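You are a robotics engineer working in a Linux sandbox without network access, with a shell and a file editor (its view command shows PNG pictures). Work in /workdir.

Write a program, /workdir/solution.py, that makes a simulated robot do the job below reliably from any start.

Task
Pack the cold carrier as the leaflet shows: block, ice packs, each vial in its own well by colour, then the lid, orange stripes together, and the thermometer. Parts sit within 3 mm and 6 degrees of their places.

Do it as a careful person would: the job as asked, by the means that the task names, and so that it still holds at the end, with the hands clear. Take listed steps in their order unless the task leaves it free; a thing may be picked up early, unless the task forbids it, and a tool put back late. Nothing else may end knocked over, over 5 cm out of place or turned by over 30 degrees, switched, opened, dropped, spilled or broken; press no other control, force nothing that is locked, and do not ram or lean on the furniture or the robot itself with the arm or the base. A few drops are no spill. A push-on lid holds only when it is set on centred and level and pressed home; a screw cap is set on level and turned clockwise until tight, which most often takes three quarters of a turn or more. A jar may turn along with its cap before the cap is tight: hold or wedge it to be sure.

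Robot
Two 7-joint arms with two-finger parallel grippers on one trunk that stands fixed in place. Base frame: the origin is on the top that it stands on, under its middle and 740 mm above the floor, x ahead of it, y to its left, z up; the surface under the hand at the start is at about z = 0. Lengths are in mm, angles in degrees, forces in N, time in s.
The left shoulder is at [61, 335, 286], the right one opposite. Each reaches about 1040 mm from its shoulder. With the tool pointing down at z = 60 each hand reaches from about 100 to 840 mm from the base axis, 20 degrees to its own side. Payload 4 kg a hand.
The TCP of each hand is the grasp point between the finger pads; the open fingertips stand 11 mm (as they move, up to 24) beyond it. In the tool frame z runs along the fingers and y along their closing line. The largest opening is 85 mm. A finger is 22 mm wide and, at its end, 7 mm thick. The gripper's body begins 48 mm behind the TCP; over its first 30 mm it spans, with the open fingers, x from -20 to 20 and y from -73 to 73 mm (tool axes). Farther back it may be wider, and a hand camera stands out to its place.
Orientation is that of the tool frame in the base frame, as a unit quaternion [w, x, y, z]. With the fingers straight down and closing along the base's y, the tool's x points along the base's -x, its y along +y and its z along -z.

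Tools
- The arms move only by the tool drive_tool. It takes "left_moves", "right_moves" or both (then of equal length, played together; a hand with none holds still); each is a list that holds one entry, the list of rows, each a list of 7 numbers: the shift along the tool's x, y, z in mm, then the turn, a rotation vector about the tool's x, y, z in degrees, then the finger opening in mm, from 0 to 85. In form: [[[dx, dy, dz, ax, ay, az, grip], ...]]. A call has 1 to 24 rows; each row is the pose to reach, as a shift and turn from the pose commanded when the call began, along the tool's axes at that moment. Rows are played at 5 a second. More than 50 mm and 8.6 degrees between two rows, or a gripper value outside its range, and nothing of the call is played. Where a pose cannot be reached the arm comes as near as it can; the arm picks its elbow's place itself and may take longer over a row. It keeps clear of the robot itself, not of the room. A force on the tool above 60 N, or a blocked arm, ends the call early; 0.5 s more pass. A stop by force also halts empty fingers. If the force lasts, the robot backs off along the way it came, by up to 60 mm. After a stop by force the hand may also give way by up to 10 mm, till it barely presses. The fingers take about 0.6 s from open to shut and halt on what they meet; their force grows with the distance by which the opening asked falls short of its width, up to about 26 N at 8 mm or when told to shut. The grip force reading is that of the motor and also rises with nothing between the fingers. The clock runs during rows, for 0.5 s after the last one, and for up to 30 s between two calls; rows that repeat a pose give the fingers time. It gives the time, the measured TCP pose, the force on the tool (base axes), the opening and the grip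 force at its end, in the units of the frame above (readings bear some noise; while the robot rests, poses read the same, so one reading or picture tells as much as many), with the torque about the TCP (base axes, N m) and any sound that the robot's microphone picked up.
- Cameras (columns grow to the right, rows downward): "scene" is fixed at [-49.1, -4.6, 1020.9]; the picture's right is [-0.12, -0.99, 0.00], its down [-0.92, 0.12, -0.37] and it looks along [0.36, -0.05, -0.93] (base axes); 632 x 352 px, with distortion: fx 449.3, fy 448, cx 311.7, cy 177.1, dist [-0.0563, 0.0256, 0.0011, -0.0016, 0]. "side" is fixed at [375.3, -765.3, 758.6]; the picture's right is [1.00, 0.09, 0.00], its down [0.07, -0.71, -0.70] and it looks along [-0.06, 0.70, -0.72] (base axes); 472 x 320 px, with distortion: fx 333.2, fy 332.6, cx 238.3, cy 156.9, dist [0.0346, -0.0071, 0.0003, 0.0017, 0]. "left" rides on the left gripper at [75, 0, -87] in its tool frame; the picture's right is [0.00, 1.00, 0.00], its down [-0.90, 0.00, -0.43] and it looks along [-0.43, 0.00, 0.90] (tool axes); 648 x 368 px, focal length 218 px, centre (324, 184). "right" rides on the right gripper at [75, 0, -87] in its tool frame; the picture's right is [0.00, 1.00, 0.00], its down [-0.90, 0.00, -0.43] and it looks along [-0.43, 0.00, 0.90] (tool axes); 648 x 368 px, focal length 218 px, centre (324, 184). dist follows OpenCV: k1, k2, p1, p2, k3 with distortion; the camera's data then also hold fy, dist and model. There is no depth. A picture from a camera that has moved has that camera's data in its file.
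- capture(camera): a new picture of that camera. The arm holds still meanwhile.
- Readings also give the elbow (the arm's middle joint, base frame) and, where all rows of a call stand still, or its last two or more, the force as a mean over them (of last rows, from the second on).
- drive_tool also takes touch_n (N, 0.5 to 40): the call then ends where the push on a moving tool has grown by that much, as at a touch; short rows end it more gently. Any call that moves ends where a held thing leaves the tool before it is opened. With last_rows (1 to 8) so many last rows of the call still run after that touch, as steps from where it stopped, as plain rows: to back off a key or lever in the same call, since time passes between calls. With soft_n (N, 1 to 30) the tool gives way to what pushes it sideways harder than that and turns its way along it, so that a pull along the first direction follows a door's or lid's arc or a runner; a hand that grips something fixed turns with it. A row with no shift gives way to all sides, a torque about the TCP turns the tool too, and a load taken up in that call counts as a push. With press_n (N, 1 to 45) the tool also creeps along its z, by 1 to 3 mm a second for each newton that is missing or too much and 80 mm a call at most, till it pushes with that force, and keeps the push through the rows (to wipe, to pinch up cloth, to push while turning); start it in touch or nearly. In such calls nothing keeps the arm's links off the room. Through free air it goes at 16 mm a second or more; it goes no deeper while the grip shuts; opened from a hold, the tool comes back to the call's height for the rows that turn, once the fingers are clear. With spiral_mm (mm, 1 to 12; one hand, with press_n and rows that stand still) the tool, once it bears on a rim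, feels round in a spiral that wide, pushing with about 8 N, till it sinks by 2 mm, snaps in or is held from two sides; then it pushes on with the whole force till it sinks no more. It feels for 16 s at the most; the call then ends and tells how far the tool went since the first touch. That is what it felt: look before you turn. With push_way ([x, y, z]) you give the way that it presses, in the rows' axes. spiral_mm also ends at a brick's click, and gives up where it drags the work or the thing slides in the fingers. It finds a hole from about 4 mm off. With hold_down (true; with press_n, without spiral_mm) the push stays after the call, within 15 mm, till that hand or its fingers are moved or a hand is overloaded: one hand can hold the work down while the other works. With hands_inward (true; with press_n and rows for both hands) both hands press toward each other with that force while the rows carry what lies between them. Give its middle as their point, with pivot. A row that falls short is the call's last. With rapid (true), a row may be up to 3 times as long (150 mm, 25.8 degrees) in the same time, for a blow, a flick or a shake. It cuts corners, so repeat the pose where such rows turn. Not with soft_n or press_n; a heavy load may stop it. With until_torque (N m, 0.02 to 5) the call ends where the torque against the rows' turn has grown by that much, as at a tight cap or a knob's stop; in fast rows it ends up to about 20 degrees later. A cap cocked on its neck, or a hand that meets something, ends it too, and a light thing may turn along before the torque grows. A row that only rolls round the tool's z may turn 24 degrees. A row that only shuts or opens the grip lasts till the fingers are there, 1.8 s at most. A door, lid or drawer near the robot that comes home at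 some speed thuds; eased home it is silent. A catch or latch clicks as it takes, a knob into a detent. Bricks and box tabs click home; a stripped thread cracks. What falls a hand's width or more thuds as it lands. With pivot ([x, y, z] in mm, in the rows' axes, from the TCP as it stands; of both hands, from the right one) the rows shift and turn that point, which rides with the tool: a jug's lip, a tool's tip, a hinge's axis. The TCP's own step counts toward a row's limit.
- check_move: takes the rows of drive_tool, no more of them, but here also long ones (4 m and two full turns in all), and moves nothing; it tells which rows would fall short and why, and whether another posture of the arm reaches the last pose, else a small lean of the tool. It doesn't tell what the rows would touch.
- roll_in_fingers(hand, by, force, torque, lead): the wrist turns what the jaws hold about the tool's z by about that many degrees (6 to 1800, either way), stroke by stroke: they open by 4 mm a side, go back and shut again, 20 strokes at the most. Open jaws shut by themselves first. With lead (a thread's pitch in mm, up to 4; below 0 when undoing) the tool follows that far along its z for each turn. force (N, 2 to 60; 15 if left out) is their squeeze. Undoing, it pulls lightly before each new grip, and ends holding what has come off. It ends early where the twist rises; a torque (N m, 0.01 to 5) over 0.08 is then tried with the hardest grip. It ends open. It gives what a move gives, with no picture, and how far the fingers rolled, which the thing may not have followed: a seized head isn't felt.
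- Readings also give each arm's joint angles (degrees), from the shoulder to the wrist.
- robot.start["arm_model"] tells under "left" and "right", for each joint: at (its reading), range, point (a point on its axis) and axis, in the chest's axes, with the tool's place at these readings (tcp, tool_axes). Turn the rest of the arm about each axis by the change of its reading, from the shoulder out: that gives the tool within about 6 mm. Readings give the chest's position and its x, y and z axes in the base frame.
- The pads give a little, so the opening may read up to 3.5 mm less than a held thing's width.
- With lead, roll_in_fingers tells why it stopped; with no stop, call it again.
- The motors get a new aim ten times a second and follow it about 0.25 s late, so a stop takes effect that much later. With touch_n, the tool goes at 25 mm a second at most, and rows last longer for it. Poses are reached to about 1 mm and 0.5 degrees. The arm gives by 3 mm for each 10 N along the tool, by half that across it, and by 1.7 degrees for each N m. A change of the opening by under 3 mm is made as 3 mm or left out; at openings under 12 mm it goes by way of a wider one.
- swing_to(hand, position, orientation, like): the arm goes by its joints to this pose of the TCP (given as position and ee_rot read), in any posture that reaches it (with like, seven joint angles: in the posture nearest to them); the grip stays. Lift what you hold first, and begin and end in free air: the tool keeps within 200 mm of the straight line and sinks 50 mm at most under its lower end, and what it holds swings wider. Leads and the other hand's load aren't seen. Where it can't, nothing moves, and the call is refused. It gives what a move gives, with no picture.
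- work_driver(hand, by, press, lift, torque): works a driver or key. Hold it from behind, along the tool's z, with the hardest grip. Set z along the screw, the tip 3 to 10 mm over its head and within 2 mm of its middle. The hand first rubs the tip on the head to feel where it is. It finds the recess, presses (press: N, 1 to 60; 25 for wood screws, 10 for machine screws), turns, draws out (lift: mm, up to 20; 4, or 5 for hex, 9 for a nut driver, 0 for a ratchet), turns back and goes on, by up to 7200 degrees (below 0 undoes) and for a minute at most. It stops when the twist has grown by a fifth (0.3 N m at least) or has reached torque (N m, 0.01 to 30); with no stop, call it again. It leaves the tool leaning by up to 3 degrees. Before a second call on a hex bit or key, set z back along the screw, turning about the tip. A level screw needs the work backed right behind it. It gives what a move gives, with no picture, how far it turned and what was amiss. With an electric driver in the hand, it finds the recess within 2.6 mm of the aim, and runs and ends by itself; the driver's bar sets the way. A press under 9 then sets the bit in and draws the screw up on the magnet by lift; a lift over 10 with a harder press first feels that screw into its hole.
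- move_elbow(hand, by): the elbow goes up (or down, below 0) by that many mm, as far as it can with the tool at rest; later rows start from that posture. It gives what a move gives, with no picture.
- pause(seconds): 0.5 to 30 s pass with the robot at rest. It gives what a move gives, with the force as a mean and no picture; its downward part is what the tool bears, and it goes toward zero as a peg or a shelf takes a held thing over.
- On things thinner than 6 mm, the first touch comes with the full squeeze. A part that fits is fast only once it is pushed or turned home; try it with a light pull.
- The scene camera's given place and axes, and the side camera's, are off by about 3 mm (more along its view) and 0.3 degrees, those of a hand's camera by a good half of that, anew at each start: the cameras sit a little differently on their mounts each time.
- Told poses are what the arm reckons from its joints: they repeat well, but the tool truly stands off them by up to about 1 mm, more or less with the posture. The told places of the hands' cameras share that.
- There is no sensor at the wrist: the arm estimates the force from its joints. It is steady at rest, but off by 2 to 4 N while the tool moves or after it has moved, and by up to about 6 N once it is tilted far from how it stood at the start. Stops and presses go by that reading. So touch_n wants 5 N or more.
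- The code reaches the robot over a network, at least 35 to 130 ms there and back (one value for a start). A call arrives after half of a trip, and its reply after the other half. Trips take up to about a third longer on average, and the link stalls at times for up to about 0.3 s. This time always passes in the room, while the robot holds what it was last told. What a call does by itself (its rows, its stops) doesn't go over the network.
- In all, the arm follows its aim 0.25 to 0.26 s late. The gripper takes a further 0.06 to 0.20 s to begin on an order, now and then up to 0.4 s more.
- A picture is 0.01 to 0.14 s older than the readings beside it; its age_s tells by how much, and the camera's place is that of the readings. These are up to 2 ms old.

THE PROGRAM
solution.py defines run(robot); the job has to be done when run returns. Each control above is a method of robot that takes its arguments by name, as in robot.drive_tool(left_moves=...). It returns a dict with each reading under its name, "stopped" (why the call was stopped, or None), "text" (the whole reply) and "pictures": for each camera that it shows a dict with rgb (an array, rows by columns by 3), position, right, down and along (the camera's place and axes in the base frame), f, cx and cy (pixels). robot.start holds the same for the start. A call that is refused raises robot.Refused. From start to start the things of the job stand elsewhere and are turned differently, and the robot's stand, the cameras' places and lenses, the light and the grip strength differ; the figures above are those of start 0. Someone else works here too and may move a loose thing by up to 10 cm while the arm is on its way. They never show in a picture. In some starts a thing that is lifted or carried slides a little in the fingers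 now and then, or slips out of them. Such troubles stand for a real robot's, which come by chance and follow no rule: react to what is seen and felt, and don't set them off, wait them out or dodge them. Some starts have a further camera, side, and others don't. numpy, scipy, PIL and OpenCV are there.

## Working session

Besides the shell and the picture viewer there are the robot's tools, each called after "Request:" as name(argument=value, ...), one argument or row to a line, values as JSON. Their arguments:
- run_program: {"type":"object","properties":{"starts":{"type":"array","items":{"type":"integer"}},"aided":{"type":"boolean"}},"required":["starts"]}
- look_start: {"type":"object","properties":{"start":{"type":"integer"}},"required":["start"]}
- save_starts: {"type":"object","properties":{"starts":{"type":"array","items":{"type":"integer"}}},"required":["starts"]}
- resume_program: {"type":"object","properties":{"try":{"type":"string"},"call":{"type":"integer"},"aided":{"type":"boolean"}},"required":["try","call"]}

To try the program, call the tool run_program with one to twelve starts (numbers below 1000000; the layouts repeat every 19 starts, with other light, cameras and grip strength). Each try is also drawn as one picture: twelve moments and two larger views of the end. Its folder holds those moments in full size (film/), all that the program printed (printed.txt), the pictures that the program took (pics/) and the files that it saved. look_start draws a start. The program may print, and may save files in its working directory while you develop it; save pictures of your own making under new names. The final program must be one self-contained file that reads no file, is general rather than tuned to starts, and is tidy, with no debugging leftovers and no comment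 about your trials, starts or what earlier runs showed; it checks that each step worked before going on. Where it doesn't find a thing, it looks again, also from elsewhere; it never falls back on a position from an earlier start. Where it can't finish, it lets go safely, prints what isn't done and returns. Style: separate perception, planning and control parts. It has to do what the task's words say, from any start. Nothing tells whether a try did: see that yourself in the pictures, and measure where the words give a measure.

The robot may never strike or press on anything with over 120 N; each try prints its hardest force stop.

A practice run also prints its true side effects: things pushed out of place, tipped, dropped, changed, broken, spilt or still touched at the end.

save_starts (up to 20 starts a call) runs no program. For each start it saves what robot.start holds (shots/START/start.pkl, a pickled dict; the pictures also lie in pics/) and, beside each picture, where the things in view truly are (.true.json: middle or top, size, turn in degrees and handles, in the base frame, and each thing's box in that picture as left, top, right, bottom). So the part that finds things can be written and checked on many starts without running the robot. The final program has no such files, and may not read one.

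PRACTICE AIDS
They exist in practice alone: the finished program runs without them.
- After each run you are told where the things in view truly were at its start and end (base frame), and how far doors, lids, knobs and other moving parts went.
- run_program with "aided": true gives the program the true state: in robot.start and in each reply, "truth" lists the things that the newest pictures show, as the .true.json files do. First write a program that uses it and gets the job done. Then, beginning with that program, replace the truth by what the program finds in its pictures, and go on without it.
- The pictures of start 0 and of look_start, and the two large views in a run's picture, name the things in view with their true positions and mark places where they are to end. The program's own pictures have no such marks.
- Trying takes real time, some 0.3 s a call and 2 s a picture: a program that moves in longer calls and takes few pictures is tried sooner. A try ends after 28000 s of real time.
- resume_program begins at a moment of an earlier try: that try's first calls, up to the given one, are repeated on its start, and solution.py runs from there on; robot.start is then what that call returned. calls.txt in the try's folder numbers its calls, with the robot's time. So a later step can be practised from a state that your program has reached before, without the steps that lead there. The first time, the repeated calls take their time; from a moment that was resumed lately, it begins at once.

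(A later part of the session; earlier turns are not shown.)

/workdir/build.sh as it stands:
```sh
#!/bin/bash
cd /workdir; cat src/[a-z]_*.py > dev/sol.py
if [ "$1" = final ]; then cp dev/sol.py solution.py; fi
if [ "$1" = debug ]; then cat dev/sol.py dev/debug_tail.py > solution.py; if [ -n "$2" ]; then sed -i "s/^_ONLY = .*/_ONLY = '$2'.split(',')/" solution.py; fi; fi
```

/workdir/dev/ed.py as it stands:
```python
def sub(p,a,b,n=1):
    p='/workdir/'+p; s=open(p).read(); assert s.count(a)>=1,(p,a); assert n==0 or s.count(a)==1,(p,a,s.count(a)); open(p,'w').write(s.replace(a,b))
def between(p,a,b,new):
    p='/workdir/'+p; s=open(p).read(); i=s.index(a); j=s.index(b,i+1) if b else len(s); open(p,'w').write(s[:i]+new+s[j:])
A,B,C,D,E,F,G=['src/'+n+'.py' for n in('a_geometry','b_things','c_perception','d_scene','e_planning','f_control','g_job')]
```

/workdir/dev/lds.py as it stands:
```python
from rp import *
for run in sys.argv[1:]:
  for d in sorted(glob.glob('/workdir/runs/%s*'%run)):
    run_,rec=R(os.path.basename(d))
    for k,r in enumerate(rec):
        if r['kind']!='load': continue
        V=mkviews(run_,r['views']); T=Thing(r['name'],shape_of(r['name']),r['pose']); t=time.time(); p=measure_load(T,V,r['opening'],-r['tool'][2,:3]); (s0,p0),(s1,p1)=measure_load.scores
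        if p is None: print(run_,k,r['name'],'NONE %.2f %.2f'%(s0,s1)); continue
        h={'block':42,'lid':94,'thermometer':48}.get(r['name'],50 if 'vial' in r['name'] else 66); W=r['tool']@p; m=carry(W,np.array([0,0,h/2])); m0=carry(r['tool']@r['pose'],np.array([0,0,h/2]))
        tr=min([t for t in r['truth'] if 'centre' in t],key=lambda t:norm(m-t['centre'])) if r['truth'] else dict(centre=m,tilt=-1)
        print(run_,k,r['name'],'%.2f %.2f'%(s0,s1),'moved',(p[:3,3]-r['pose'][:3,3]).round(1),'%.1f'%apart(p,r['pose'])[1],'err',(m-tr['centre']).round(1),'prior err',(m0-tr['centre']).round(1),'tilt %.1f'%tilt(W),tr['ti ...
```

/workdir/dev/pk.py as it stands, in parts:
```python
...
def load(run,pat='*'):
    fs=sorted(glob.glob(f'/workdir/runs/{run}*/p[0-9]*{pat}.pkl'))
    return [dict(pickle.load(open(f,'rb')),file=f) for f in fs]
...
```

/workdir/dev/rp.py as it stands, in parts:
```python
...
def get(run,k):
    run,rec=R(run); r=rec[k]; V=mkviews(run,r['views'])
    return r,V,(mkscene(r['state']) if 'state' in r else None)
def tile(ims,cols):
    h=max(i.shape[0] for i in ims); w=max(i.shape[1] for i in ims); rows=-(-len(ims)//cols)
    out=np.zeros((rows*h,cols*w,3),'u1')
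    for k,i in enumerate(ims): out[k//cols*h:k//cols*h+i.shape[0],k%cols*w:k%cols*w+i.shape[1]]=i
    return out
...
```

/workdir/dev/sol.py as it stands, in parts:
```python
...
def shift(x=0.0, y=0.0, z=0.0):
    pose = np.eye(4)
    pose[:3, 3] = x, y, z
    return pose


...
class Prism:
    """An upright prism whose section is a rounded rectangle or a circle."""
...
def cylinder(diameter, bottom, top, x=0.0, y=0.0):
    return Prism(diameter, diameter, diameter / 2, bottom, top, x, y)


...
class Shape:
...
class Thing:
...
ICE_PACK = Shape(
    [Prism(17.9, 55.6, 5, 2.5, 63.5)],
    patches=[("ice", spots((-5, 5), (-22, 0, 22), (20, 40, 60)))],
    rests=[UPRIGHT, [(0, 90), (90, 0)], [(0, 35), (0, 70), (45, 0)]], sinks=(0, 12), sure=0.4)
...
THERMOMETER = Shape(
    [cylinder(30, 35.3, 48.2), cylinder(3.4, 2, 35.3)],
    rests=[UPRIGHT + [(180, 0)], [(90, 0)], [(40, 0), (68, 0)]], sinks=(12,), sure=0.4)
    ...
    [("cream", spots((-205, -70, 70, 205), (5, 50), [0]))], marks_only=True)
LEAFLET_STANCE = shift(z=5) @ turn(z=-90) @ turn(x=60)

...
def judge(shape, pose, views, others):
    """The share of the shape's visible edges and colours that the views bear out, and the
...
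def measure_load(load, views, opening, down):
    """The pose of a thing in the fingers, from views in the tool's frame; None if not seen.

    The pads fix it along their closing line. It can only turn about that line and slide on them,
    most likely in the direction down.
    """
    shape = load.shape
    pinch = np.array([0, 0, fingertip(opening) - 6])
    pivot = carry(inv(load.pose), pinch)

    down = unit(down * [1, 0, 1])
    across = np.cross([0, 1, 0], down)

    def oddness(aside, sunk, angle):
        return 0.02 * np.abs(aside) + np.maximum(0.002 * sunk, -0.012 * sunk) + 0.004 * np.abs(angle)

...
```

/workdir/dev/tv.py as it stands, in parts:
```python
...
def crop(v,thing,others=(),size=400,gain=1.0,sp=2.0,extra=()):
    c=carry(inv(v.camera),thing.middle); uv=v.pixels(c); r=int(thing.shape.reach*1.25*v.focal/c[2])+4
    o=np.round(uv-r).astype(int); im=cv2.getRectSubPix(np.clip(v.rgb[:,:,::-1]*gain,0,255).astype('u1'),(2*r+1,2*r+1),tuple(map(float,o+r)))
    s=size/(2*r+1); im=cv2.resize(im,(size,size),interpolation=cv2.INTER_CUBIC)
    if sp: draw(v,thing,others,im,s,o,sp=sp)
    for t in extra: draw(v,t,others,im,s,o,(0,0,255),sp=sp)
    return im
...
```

View /workdir/view/rp.png

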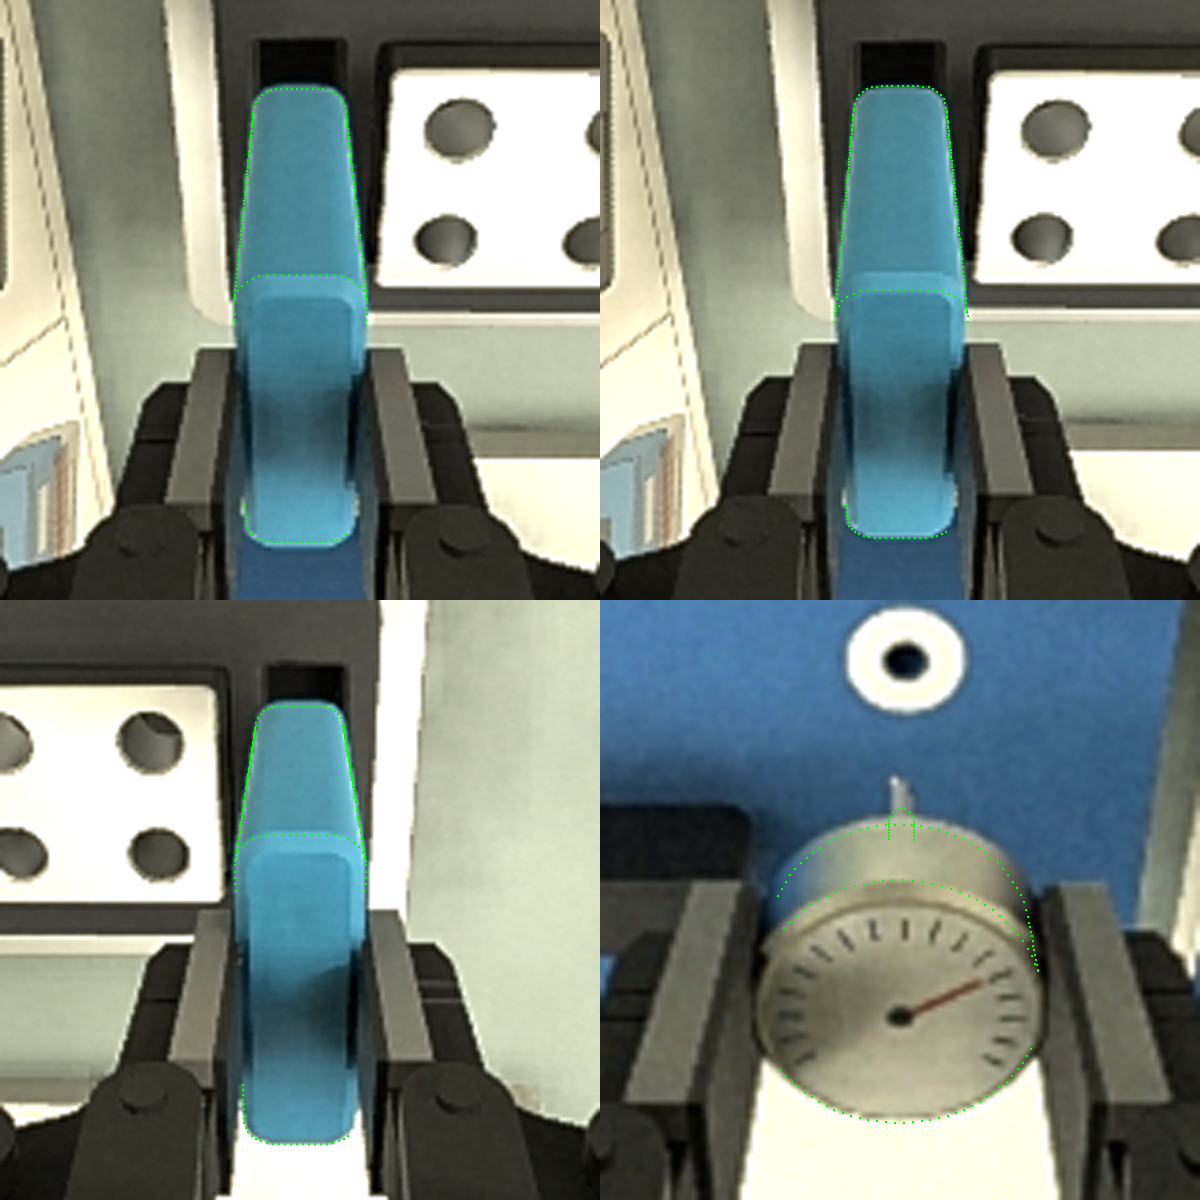

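```bash
cd /workdir/dev && export OMP_NUM_THREADS=1 OPENBLAS_NUM_THREADS=1 && python3 - <<'EOF'
from ed import *
sub(B,'''LEAFLET_STANCE =''','''# Finer shapes for what shows only from as near as a thing in the fingers is.
CLOSE_UPS = {
    ICE_PACK: Shape(ICE_PACK.solids, [(Prism(13.6, 51.6, 3, 66, 66), 0)], ICE_PACK.patches),
    THERMOMETER: Shape([cylinder(31.8, 45.8, 47.3), cylinder(30, 35.3, 45.8), cylinder(3.6, 1.5, 35.3)],
                       [(cylinder(29.3, 48.2, 48.2), 0)])}
LEAFLET_STANCE =''')
sub(D,"    shape = load.shape\n    pinch","    shape = CLOSE_UPS.get(load.shape, load.shape)\n    pinch")
EOF
../build.sh debug lid,thermometer;  python3 lds.py 011 012 | grep "ice\|therm"
```

```text
011_start0 21 first ice pack 0.53 0.53 moved [-0.5  0.  -0.2] 0.5 err [-0.4  0.1 -0. ] prior err [-0.4 -0.1 -0.3] tilt 0.5 1 0.1s
011_start0 26 second ice pack 0.59 0.59 moved [ 0.3 -0.1  0.4] 0.2 err [-0.9 -0.5  0.2] prior err [-1.1 -0.3  0.6] tilt 0.1 1 0.1s
012_start0 21 first ice pack 0.55 0.55 moved [-0.4 -0.   0.4] 0.5 err [-0.7  0.2 -0.2] prior err [-0.7  0.   0.2] tilt 0.5 0 0.1s
012_start0 26 second ice pack 0.45 0.44 moved [ 0.6  0.1 -0.2] 0.3 err [-1.4 -0.9  3.9] prior err [-1.3 -0.4  3.8] tilt 0.3 0 0.1s
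012_start0 65 thermometer 0.28 0.34 moved [-6.2  0.1 -0.5] 7.8 err [ 0.6 -2.1 -2. ] prior err [ 0.5  0.6 -3.4] tilt 7.3 5 0.2s
```

```bash
cd /workdir/dev && cat > t2.py <<'EOF'
from rp import *
r,V,_=get('012',26); sh=CLOSE_UPS[ICE_PACK]; down=-r['tool'][2,:3]; ims=[]
for d in (0,1,2,3,3.7,4.5,5.5):
    p=shift(*(down*d))@r['pose']; print(d,np.round(judge(sh,p,V,[]),2))
for q in (shift(*(down*3.7))@r['pose'],r['pose']): ims.append(crop(V[-1],Thing('',sh,q),[],600,gain=1.5,sp=1.0))
e=V[-1].edges; v=copy.copy(V[-1]); v.rgb=np.dstack([norm(e,axis=2)*255]*3).astype('f4'); ims.append(crop(v,Thing('',sh,q),[],600,sp=0))
r,V,_=get('012',65); p=measure_load(Thing('',THERMOMETER,r['pose']),V,r['opening'],-r['tool'][2,:3])
ims.append(crop(V[-1],Thing('',CLOSE_UPS[THERMOMETER],p),[],600,gain=1.5,sp=1.0))
cv2.imwrite('/workdir/view/rp.png',tile(ims,2))
EOF
python3 t2.py
```

```text
0 [4.300e-01 9.600e-01 6.932e+02]
1 [4.300e-01 9.700e-01 6.929e+02]
2 [4.2000e-01 9.7000e-01 6.8412e+02]
3 [4.3000e-01 9.7000e-01 7.0618e+02]
3.7 [4.2000e-01 9.7000e-01 7.0327e+02]
4.5 [3.9000e-01 9.7000e-01 7.0378e+02]
5.5 [3.5000e-01 9.7000e-01 7.1665e+02]
```

View /workdir/view/rp.png

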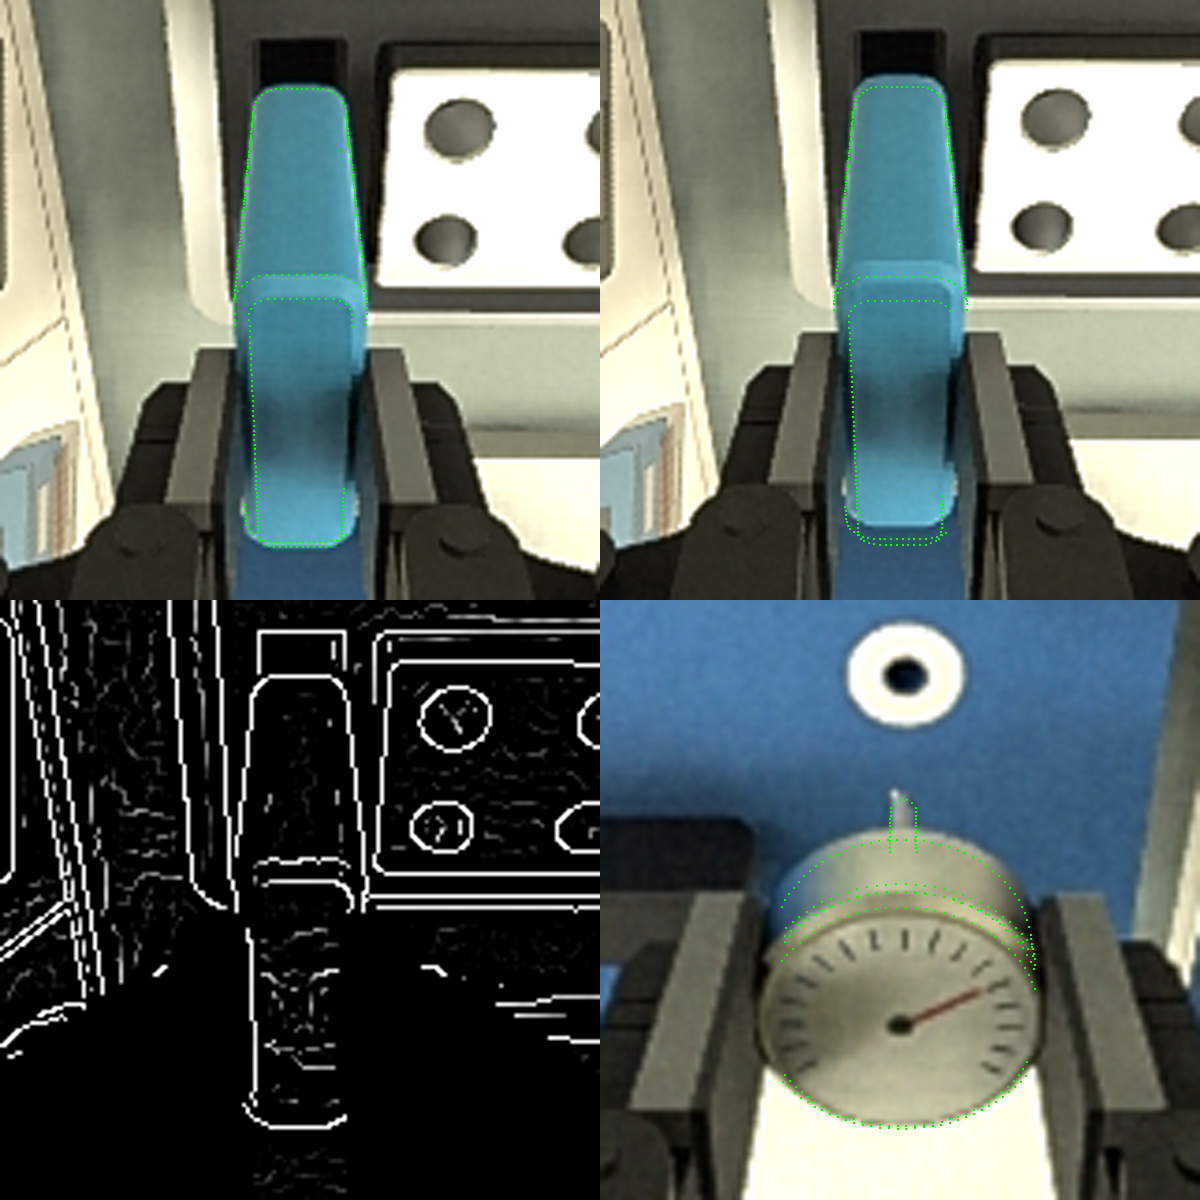

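```bash
cd /workdir; ls; ls src dev runs; wc -l src/*; cat build.sh
```

```text
build.sh
dev
pics
runs
shots
solution.py
src
start0
view
dev:
ba.py
ba1.py
c1.py
cache.py
cl.py
cl0.py
data.py
debug_tail.py
dims.py
dm2.py
dm3.py
ed.py
fcal.py
fcal2.py
fcal3.py
fing.py
ld.py
lds.py
lg.sh
lib0.py
lib1.py
lib2.py
mont.py
p1.py
p2.py
p3.py
pk.py
rp.py
s1.py
s2.py
s3.py
sol.py
t1.py
t2.py
tab.py
tr.py
tv.py
w1.py
w2.py
w3.py

runs:
002_start12
003_start0
006_start0
007_start0
008_start0
009_start59
009_start60
009_start61
009_start62
009_start63
009_start64
009_start65
009_start66
009_start67
009_start68
010_start69
010_start70
010_start71
010_start72
010_start73
010_start74
010_start75
010_start76
010_start77
011_start0
012_start0
013_start0

src:
a_geometry.py
b_things.py
c_perception.py
d_scene.py
e_planning.py
f_control.py
g_job.py
  152 src/a_geometry.py
  120 src/b_things.py
  465 src/c_perception.py
  325 src/d_scene.py
  351 src/e_planning.py
  114 src/f_control.py
  324 src/g_job.py
 1851 total
#!/bin/bash
cd /workdir; cat src/[a-z]_*.py > dev/sol.py
if [ "$1" = final ]; then cp dev/sol.py solution.py; fi
if [ "$1" = debug ]; then cat dev/sol.py dev/debug_tail.py > solution.py; if [ -n "$2" ]; then sed -i "s/^_ONLY = .*/_ONLY = '$2'.split(',')/" solution.py; fi; fi
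```

```bash
cd /workdir; cat src/a_geometry.py src/b_things.py
```

```text
"""Packs the cold carrier as its leaflet shows.

Lengths are in mm, angles in degrees, poses are 4 x 4 matrices in the base frame. The file has
five parts: geometry, the things of the job, perception, planning and control.
"""
import collections
import copy
import functools
import heapq
import itertools
from dataclasses import dataclass, field

import cv2
import numpy as np
from numpy.linalg import inv, norm
from scipy.optimize import least_squares
from scipy.spatial.transform import Rotation

# ======================================================================================
# Geometry
# ======================================================================================


def shift(x=0.0, y=0.0, z=0.0):
    pose = np.eye(4)
    pose[:3, 3] = x, y, z
    return pose


def turn(x=0.0, y=0.0, z=0.0):
    """The pose that turns by a rotation vector."""
    pose = np.eye(4)
    pose[:3, :3] = cv2.Rodrigues(np.radians([x, y, z]))[0]
    return pose


def rotation_vector(pose):
    return np.degrees(Rotation.from_matrix(pose[:3, :3]).as_rotvec())


def carry(pose, points):
    """Points of a pose's own frame in the outer frame; a stack of poses gives a stack."""
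    if pose.ndim == 2:
        return points @ pose[:3, :3].T + pose[:3, 3]
    return points @ pose[:, :3, :3].transpose(0, 2, 1) + pose[:, None, :3, 3]


def heading(vector):
    return np.degrees(np.arctan2(vector[1], vector[0]))


def wrap(angle):
    return (angle + 180) % 360 - 180


def tilt(pose):
    """The angle between a pose's z axis and straight up."""
    return np.degrees(np.arccos(np.clip(pose[2, 2], -1, 1)))


def apart(first, second):
    """The distance and the angle between two poses."""
    between = inv(first) @ second
    return norm(between[:3, 3]), norm(rotation_vector(between))


def unit(vectors):
    return vectors / np.maximum(norm(vectors, axis=-1, keepdims=True), 1e-9)


def spots(xs, ys, zs):
    return np.array(list(itertools.product(xs, ys, zs)), float)


class Prism:
    """An upright prism whose section is a rounded rectangle or a circle."""

    def __init__(self, length, width, radius, bottom, top, x=0.0, y=0.0):
        self.radius, self.bottom, self.top = radius, bottom, top
        self.middle = np.array([x, y, (bottom + top) / 2])
        self.half = np.array([length, width, top - bottom]) / 2
        self.core = self.half[:2] - radius

    def ring(self, spacing):
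        """Points round the section, their outward normals and the length that each stands for."""
        points, normals, lengths = [], [], []
        for quarter, corner in enumerate(self.core * [[1, 1], [-1, 1], [-1, -1], [1, -1]]):
            out = np.array([np.cos(quarter * np.pi / 2), np.sin(quarter * np.pi / 2)])
            back = np.array([out[1], -out[0]])
            straight, arc = 2 * self.core[1 - quarter % 2], self.radius * np.pi / 2
            count = int(np.ceil(straight / spacing))
            for k in range(count):
                points.append(corner + self.radius * out + back * straight * (k + 0.5) / count)
                normals.append(out)
                lengths.append(straight / count)
            count = round(arc / spacing) if self.core.any() else max(2, round(arc / spacing))
            for k in range(count):
                angle = (quarter + (k + 0.5) / count) * np.pi / 2
                normals.append([np.cos(angle), np.sin(angle)])
                points.append(corner + self.radius * np.array(normals[-1]))
                lengths.append(arc / count)
        return np.array(points) + self.middle[:2], np.array(normals), np.array(lengths)

    def flank(self, eyes, side):
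        """Where the section's outline turns away from each eye, on its left or right side."""
        eyes = eyes[:, :2] - self.middle[:2]
        point = np.zeros_like(eyes)
        for _ in range(3):
            normal = unit(point - eyes)[:, ::-1] * [-side, side]
            point = np.sign(normal) * self.core + self.radius * normal
        return point + self.middle[:2], (np.abs(eyes) > self.half[:2] + 5).any(axis=1)

    def distance(self, points):
        """The distance of points from the prism, below zero inside it."""
        offset = np.abs(points - self.middle)
        flat = offset[..., :2] - self.core
        sideways = (np.hypot(*np.moveaxis(np.maximum(flat, 0), -1, 0))
                    + np.minimum(flat.max(axis=-1), 0) - self.radius)
        upward = offset[..., 2] - self.half[2]
        return (np.hypot(np.maximum(sideways, 0), np.maximum(upward, 0))
                + np.minimum(np.maximum(sideways, upward), 0))

    def hides(self, points, eye, margin):
        """Whether the prism, grown by the margin, stands between each point and the eye."""
        start, ray = points - self.middle, eye - points + 1e-9
        half = self.half + margin
        if self.core.any():
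            half[:2] -= 0.3 * self.radius * (margin < 0)
        ends = np.array([(-half - start) / ray, (half - start) / ray])
        enter = np.maximum(ends.min(axis=0).max(axis=-1), 0)
        leave = np.minimum(ends.max(axis=0).min(axis=-1), 1)
        if self.core.any():
            return enter < leave
        start, ray = start[..., :2], ray[..., :2]
        nearest = np.clip(-(start * ray).sum(-1) / (ray * ray).sum(-1), enter, leave)
        return (enter < leave) & (norm(start + nearest[..., None] * ray, axis=-1) < half[0])

    def surface(self, spacing):
        """Points all over the prism's sides and ends."""
        ring = self.ring(spacing)[0] - self.middle[:2]
        levels = np.linspace(-1, 1, 1 + int(np.ceil(2 * self.half[2] / spacing)))
        scales = np.linspace(1, 0, 1 + int(np.ceil(self.half[:2].min() / spacing)))[1:]
        rings = [(1, level) for level in levels] + list(itertools.product(scales, (-1, 1)))
        return self.middle + np.vstack([
            np.column_stack([ring * scale, np.full(len(ring), level * self.half[2])])
            for scale, level in rings])


def cylinder(diameter, bottom, top, x=0.0, y=0.0):
    return Prism(diameter, diameter, diameter / 2, bottom, top, x, y)


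# ======================================================================================
# The things of the job. Each has its frame in the middle of its foot, with z up.
# ======================================================================================

UPRIGHT = [(0, 0)]


@dataclass(eq=False)
class Shape:
    solids: list                                 # prisms that make up its body
    marks: list = field(default_factory=list)    # (flat prism, 1 if darker inside, -1 if lighter)
    patches: list = field(default_factory=list)  # (colour, points that show it)
    rests: list = (UPRIGHT,)                     # groups of tilts (about x, y), likeliest first
    sinks: tuple = (0,)                          # how deep it may stand in a board
    sure: float = 0.45                           # the share of edges that leaves no doubt
    seams: tuple = ()                            # heights at which solids meet without an edge
    marks_only: bool = False                     # the solids' edges are not to be seen
    outlines: dict = field(default_factory=dict)

    def __post_init__(self):
        self.skin = np.vstack([solid.surface(min(12.0, solid.half.max())) for solid in self.solids])
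        self.middle = (self.skin.min(axis=0) + self.skin.max(axis=0)) / 2
        self.height = self.skin[:, 2].max()
        self.girth = np.ptp(self.skin[:, :2], axis=0).min()
        self.reach = norm(self.skin - self.middle, axis=1).max()
        self.round = not any(solid.core.any() for solid in self.solids)
        self.probes = self.middle + self.reach * spots(*([[0], [0], (-1, 1)] if self.round
                                                         else [(-1, 1), [0], (0, 1)]))


@dataclass(eq=False)
class Thing:
    name: str
    shape: Shape
    pose: np.ndarray = None
    last_place: np.ndarray = None                # where it was when it was lost
    turn_known: bool = False                     # of the thermometer: its needle has been seen
    doubtful: bool = False                       # the pictures bear its pose out only weakly
    refuted: list = field(default_factory=list)  # places where it seemed to be but wasn't

    @property
    def middle(self):
        return carry(self.pose, self.shape.middle)


WELLS = {"green": (-34, 14), "red": (0, 14), "white": (34, 14),
         "yellow": (-34, -14), "black": (0, -14), "blue": (34, -14)}
SLOTS = (-68, 68)
PORT = (56, 34)
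BOARD_TOP = 16
NEEDLE_ANGLE = 30

BASE = Shape(
    [Prism(195.1, 115.1, 11.3, 0.7, 41.7), Prism(170.2, 89.2, 2.3, 41.7, 52)],
    [(Prism(99.4, 55.2, 0, 51.5, 51.5), 1), (Prism(160, 6, 0, 42.4, 42.4, y=-53), 0)]
    + [(Prism(19.3, 57, 0, 51.5, 51.5, x=x), 1) for x in SLOTS],
    [("orange", spots((-70, -35, 0, 35, 70), [-53], [42.5])),
     ("dark", spots((-70, 0, 70), (-36, 36), [52]))])
BLOCK = Shape(
    [Prism(97, 53.2, 1.5, 1, 42)],
    [(cylinder(14.3, 42, 42, x, y), 1) for x, y in WELLS.values()],
    [("dim", spots((-34, 0, 34), (-14, 14), [42])), ("plain", spots((-17, 17), (-14, 14), [42]))],
    rests=[UPRIGHT, [(25, 0), (0, 20)], [(90, 0), (0, 90), (180, 0)]])
ICE_PACK = Shape(
    [Prism(17.9, 55.6, 5, 2.5, 63.5)],
    patches=[("ice", spots((-5, 5), (-22, 0, 22), (20, 40, 60)))],
    rests=[UPRIGHT, [(0, 90), (90, 0)], [(0, 35), (0, 70), (45, 0)]], sinks=(0, 12), sure=0.4)
LID = Shape(
    [Prism(196, 116, 12.8, 0, 69.3), Prism(58, 15.1, 2.2, 70, 92.5)],
    [(cylinder(18.5, 69.8, 69.8, *PORT), -1), (cylinder(6, 69.8, 69.8, *PORT), 1)],
    [("navy", spots((-88, -50, 88), (-48, 0, 48), [70])), ("dark", spots((-20, 0, 20), [0], [92])),
     ("plain", spots((52, 60), (30, 38), [70]))],
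    rests=[UPRIGHT, [(18, 0), (-18, 0), (0, 14), (0, -14)]])
VIAL = [cylinder(13, 39, 50), cylinder(12.4, 12, 37), cylinder(12, 1.5, 12)]
VIALS = {colour: Shape(
    VIAL, seams=(12, 37, 39) if colour == "white" else (),
    patches=[("plain", spots([0], [0], (43, 49))) if colour == "white" else
             (colour, spots([0], [0], (16, 24, 31, 43, 49)))],
    rests=[UPRIGHT, [(90, 0)], [(180, 0), (60, 0), (120, 0)]], sinks=(0, 12), sure=0.4)
    for colour in WELLS}
THERMOMETER = Shape(
    [cylinder(30, 35.3, 48.2), cylinder(3.4, 2, 35.3)],
    rests=[UPRIGHT + [(180, 0)], [(90, 0)], [(40, 0), (68, 0)]], sinks=(12,), sure=0.4)
BOARD = Shape(
    [Prism(260, 280, 6, 0, 15.5)],
    patches=[("cream", np.vstack([spots((-120, 120), (-130, -65, 0, 65, 130), [16]),
                                  spots((-60, 0, 60), (-130, 130), [16])]))])
VIAL_HOLES = Shape(
    BOARD.solids, [(cylinder(14.5, 16, 16, x, y), 1) for x in (-75, 0, 75) for y in (-25, -90)],
    marks_only=True)
VIAL_BOARD = Shape(BOARD.solids + [cylinder(16, 16, 38, 75, 75)], VIAL_HOLES.marks, BOARD.patches)
LEAFLET = Shape(
    [Prism(420, 300, 0, -100, 0, y=150)], [(Prism(420, 300, 0, 0, 0, y=150), -1)],
    [("cream", spots((-205, -70, 70, 205), (5, 50), [0]))], marks_only=True)
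# Finer shapes for what shows only from as near as a thing in the fingers is.
CLOSE_UPS = {
    ICE_PACK: Shape(ICE_PACK.solids, [(Prism(13.6, 51.6, 3, 66, 66), 0)], ICE_PACK.patches),
    THERMOMETER: Shape([cylinder(31.8, 45.8, 47.3), cylinder(30, 35.3, 45.8), cylinder(3.6, 1.5, 35.3)],
                       [(cylinder(29.3, 48.2, 48.2), 0)])}
LEAFLET_STANCE = shift(z=5) @ turn(z=-90) @ turn(x=60)

# The leaflet: each part in its order, with its seat in the frame of the carrier's base, the part
# that has the hole for it, and how deep it goes into that hole.
Step = collections.namedtuple("Step", "seat support depth")
STEPS = {"block": Step(shift(z=24), "base", 28),
         "first ice pack": Step(shift(SLOTS[0], 0, 16), "base", 36),
         "second ice pack": Step(shift(SLOTS[1], 0, 16), "base", 36),
         **{f"{colour} vial": Step(shift(*well, 40), "block", 26) for colour, well in WELLS.items()},
         "lid": Step(shift(z=42), "base", 10),
         "thermometer": Step(shift(*PORT, 78), "lid", 35)}


def symmetries(shape):
    """The turns that leave a shape looking the same."""
    if shape.round:
        return [turn(z=angle) for angle in range(0, 360, 15)]
    turns = {LID: [], BLOCK: [(0, 0, 180)], ICE_PACK: [(0, 0, 180), (180, 0, 0), (0, 180, 0)]}[shape]
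    return [shift(*shape.middle) @ turn(*axes) @ shift(*-shape.middle) for axes in [(0, 0, 0)] + turns]
```

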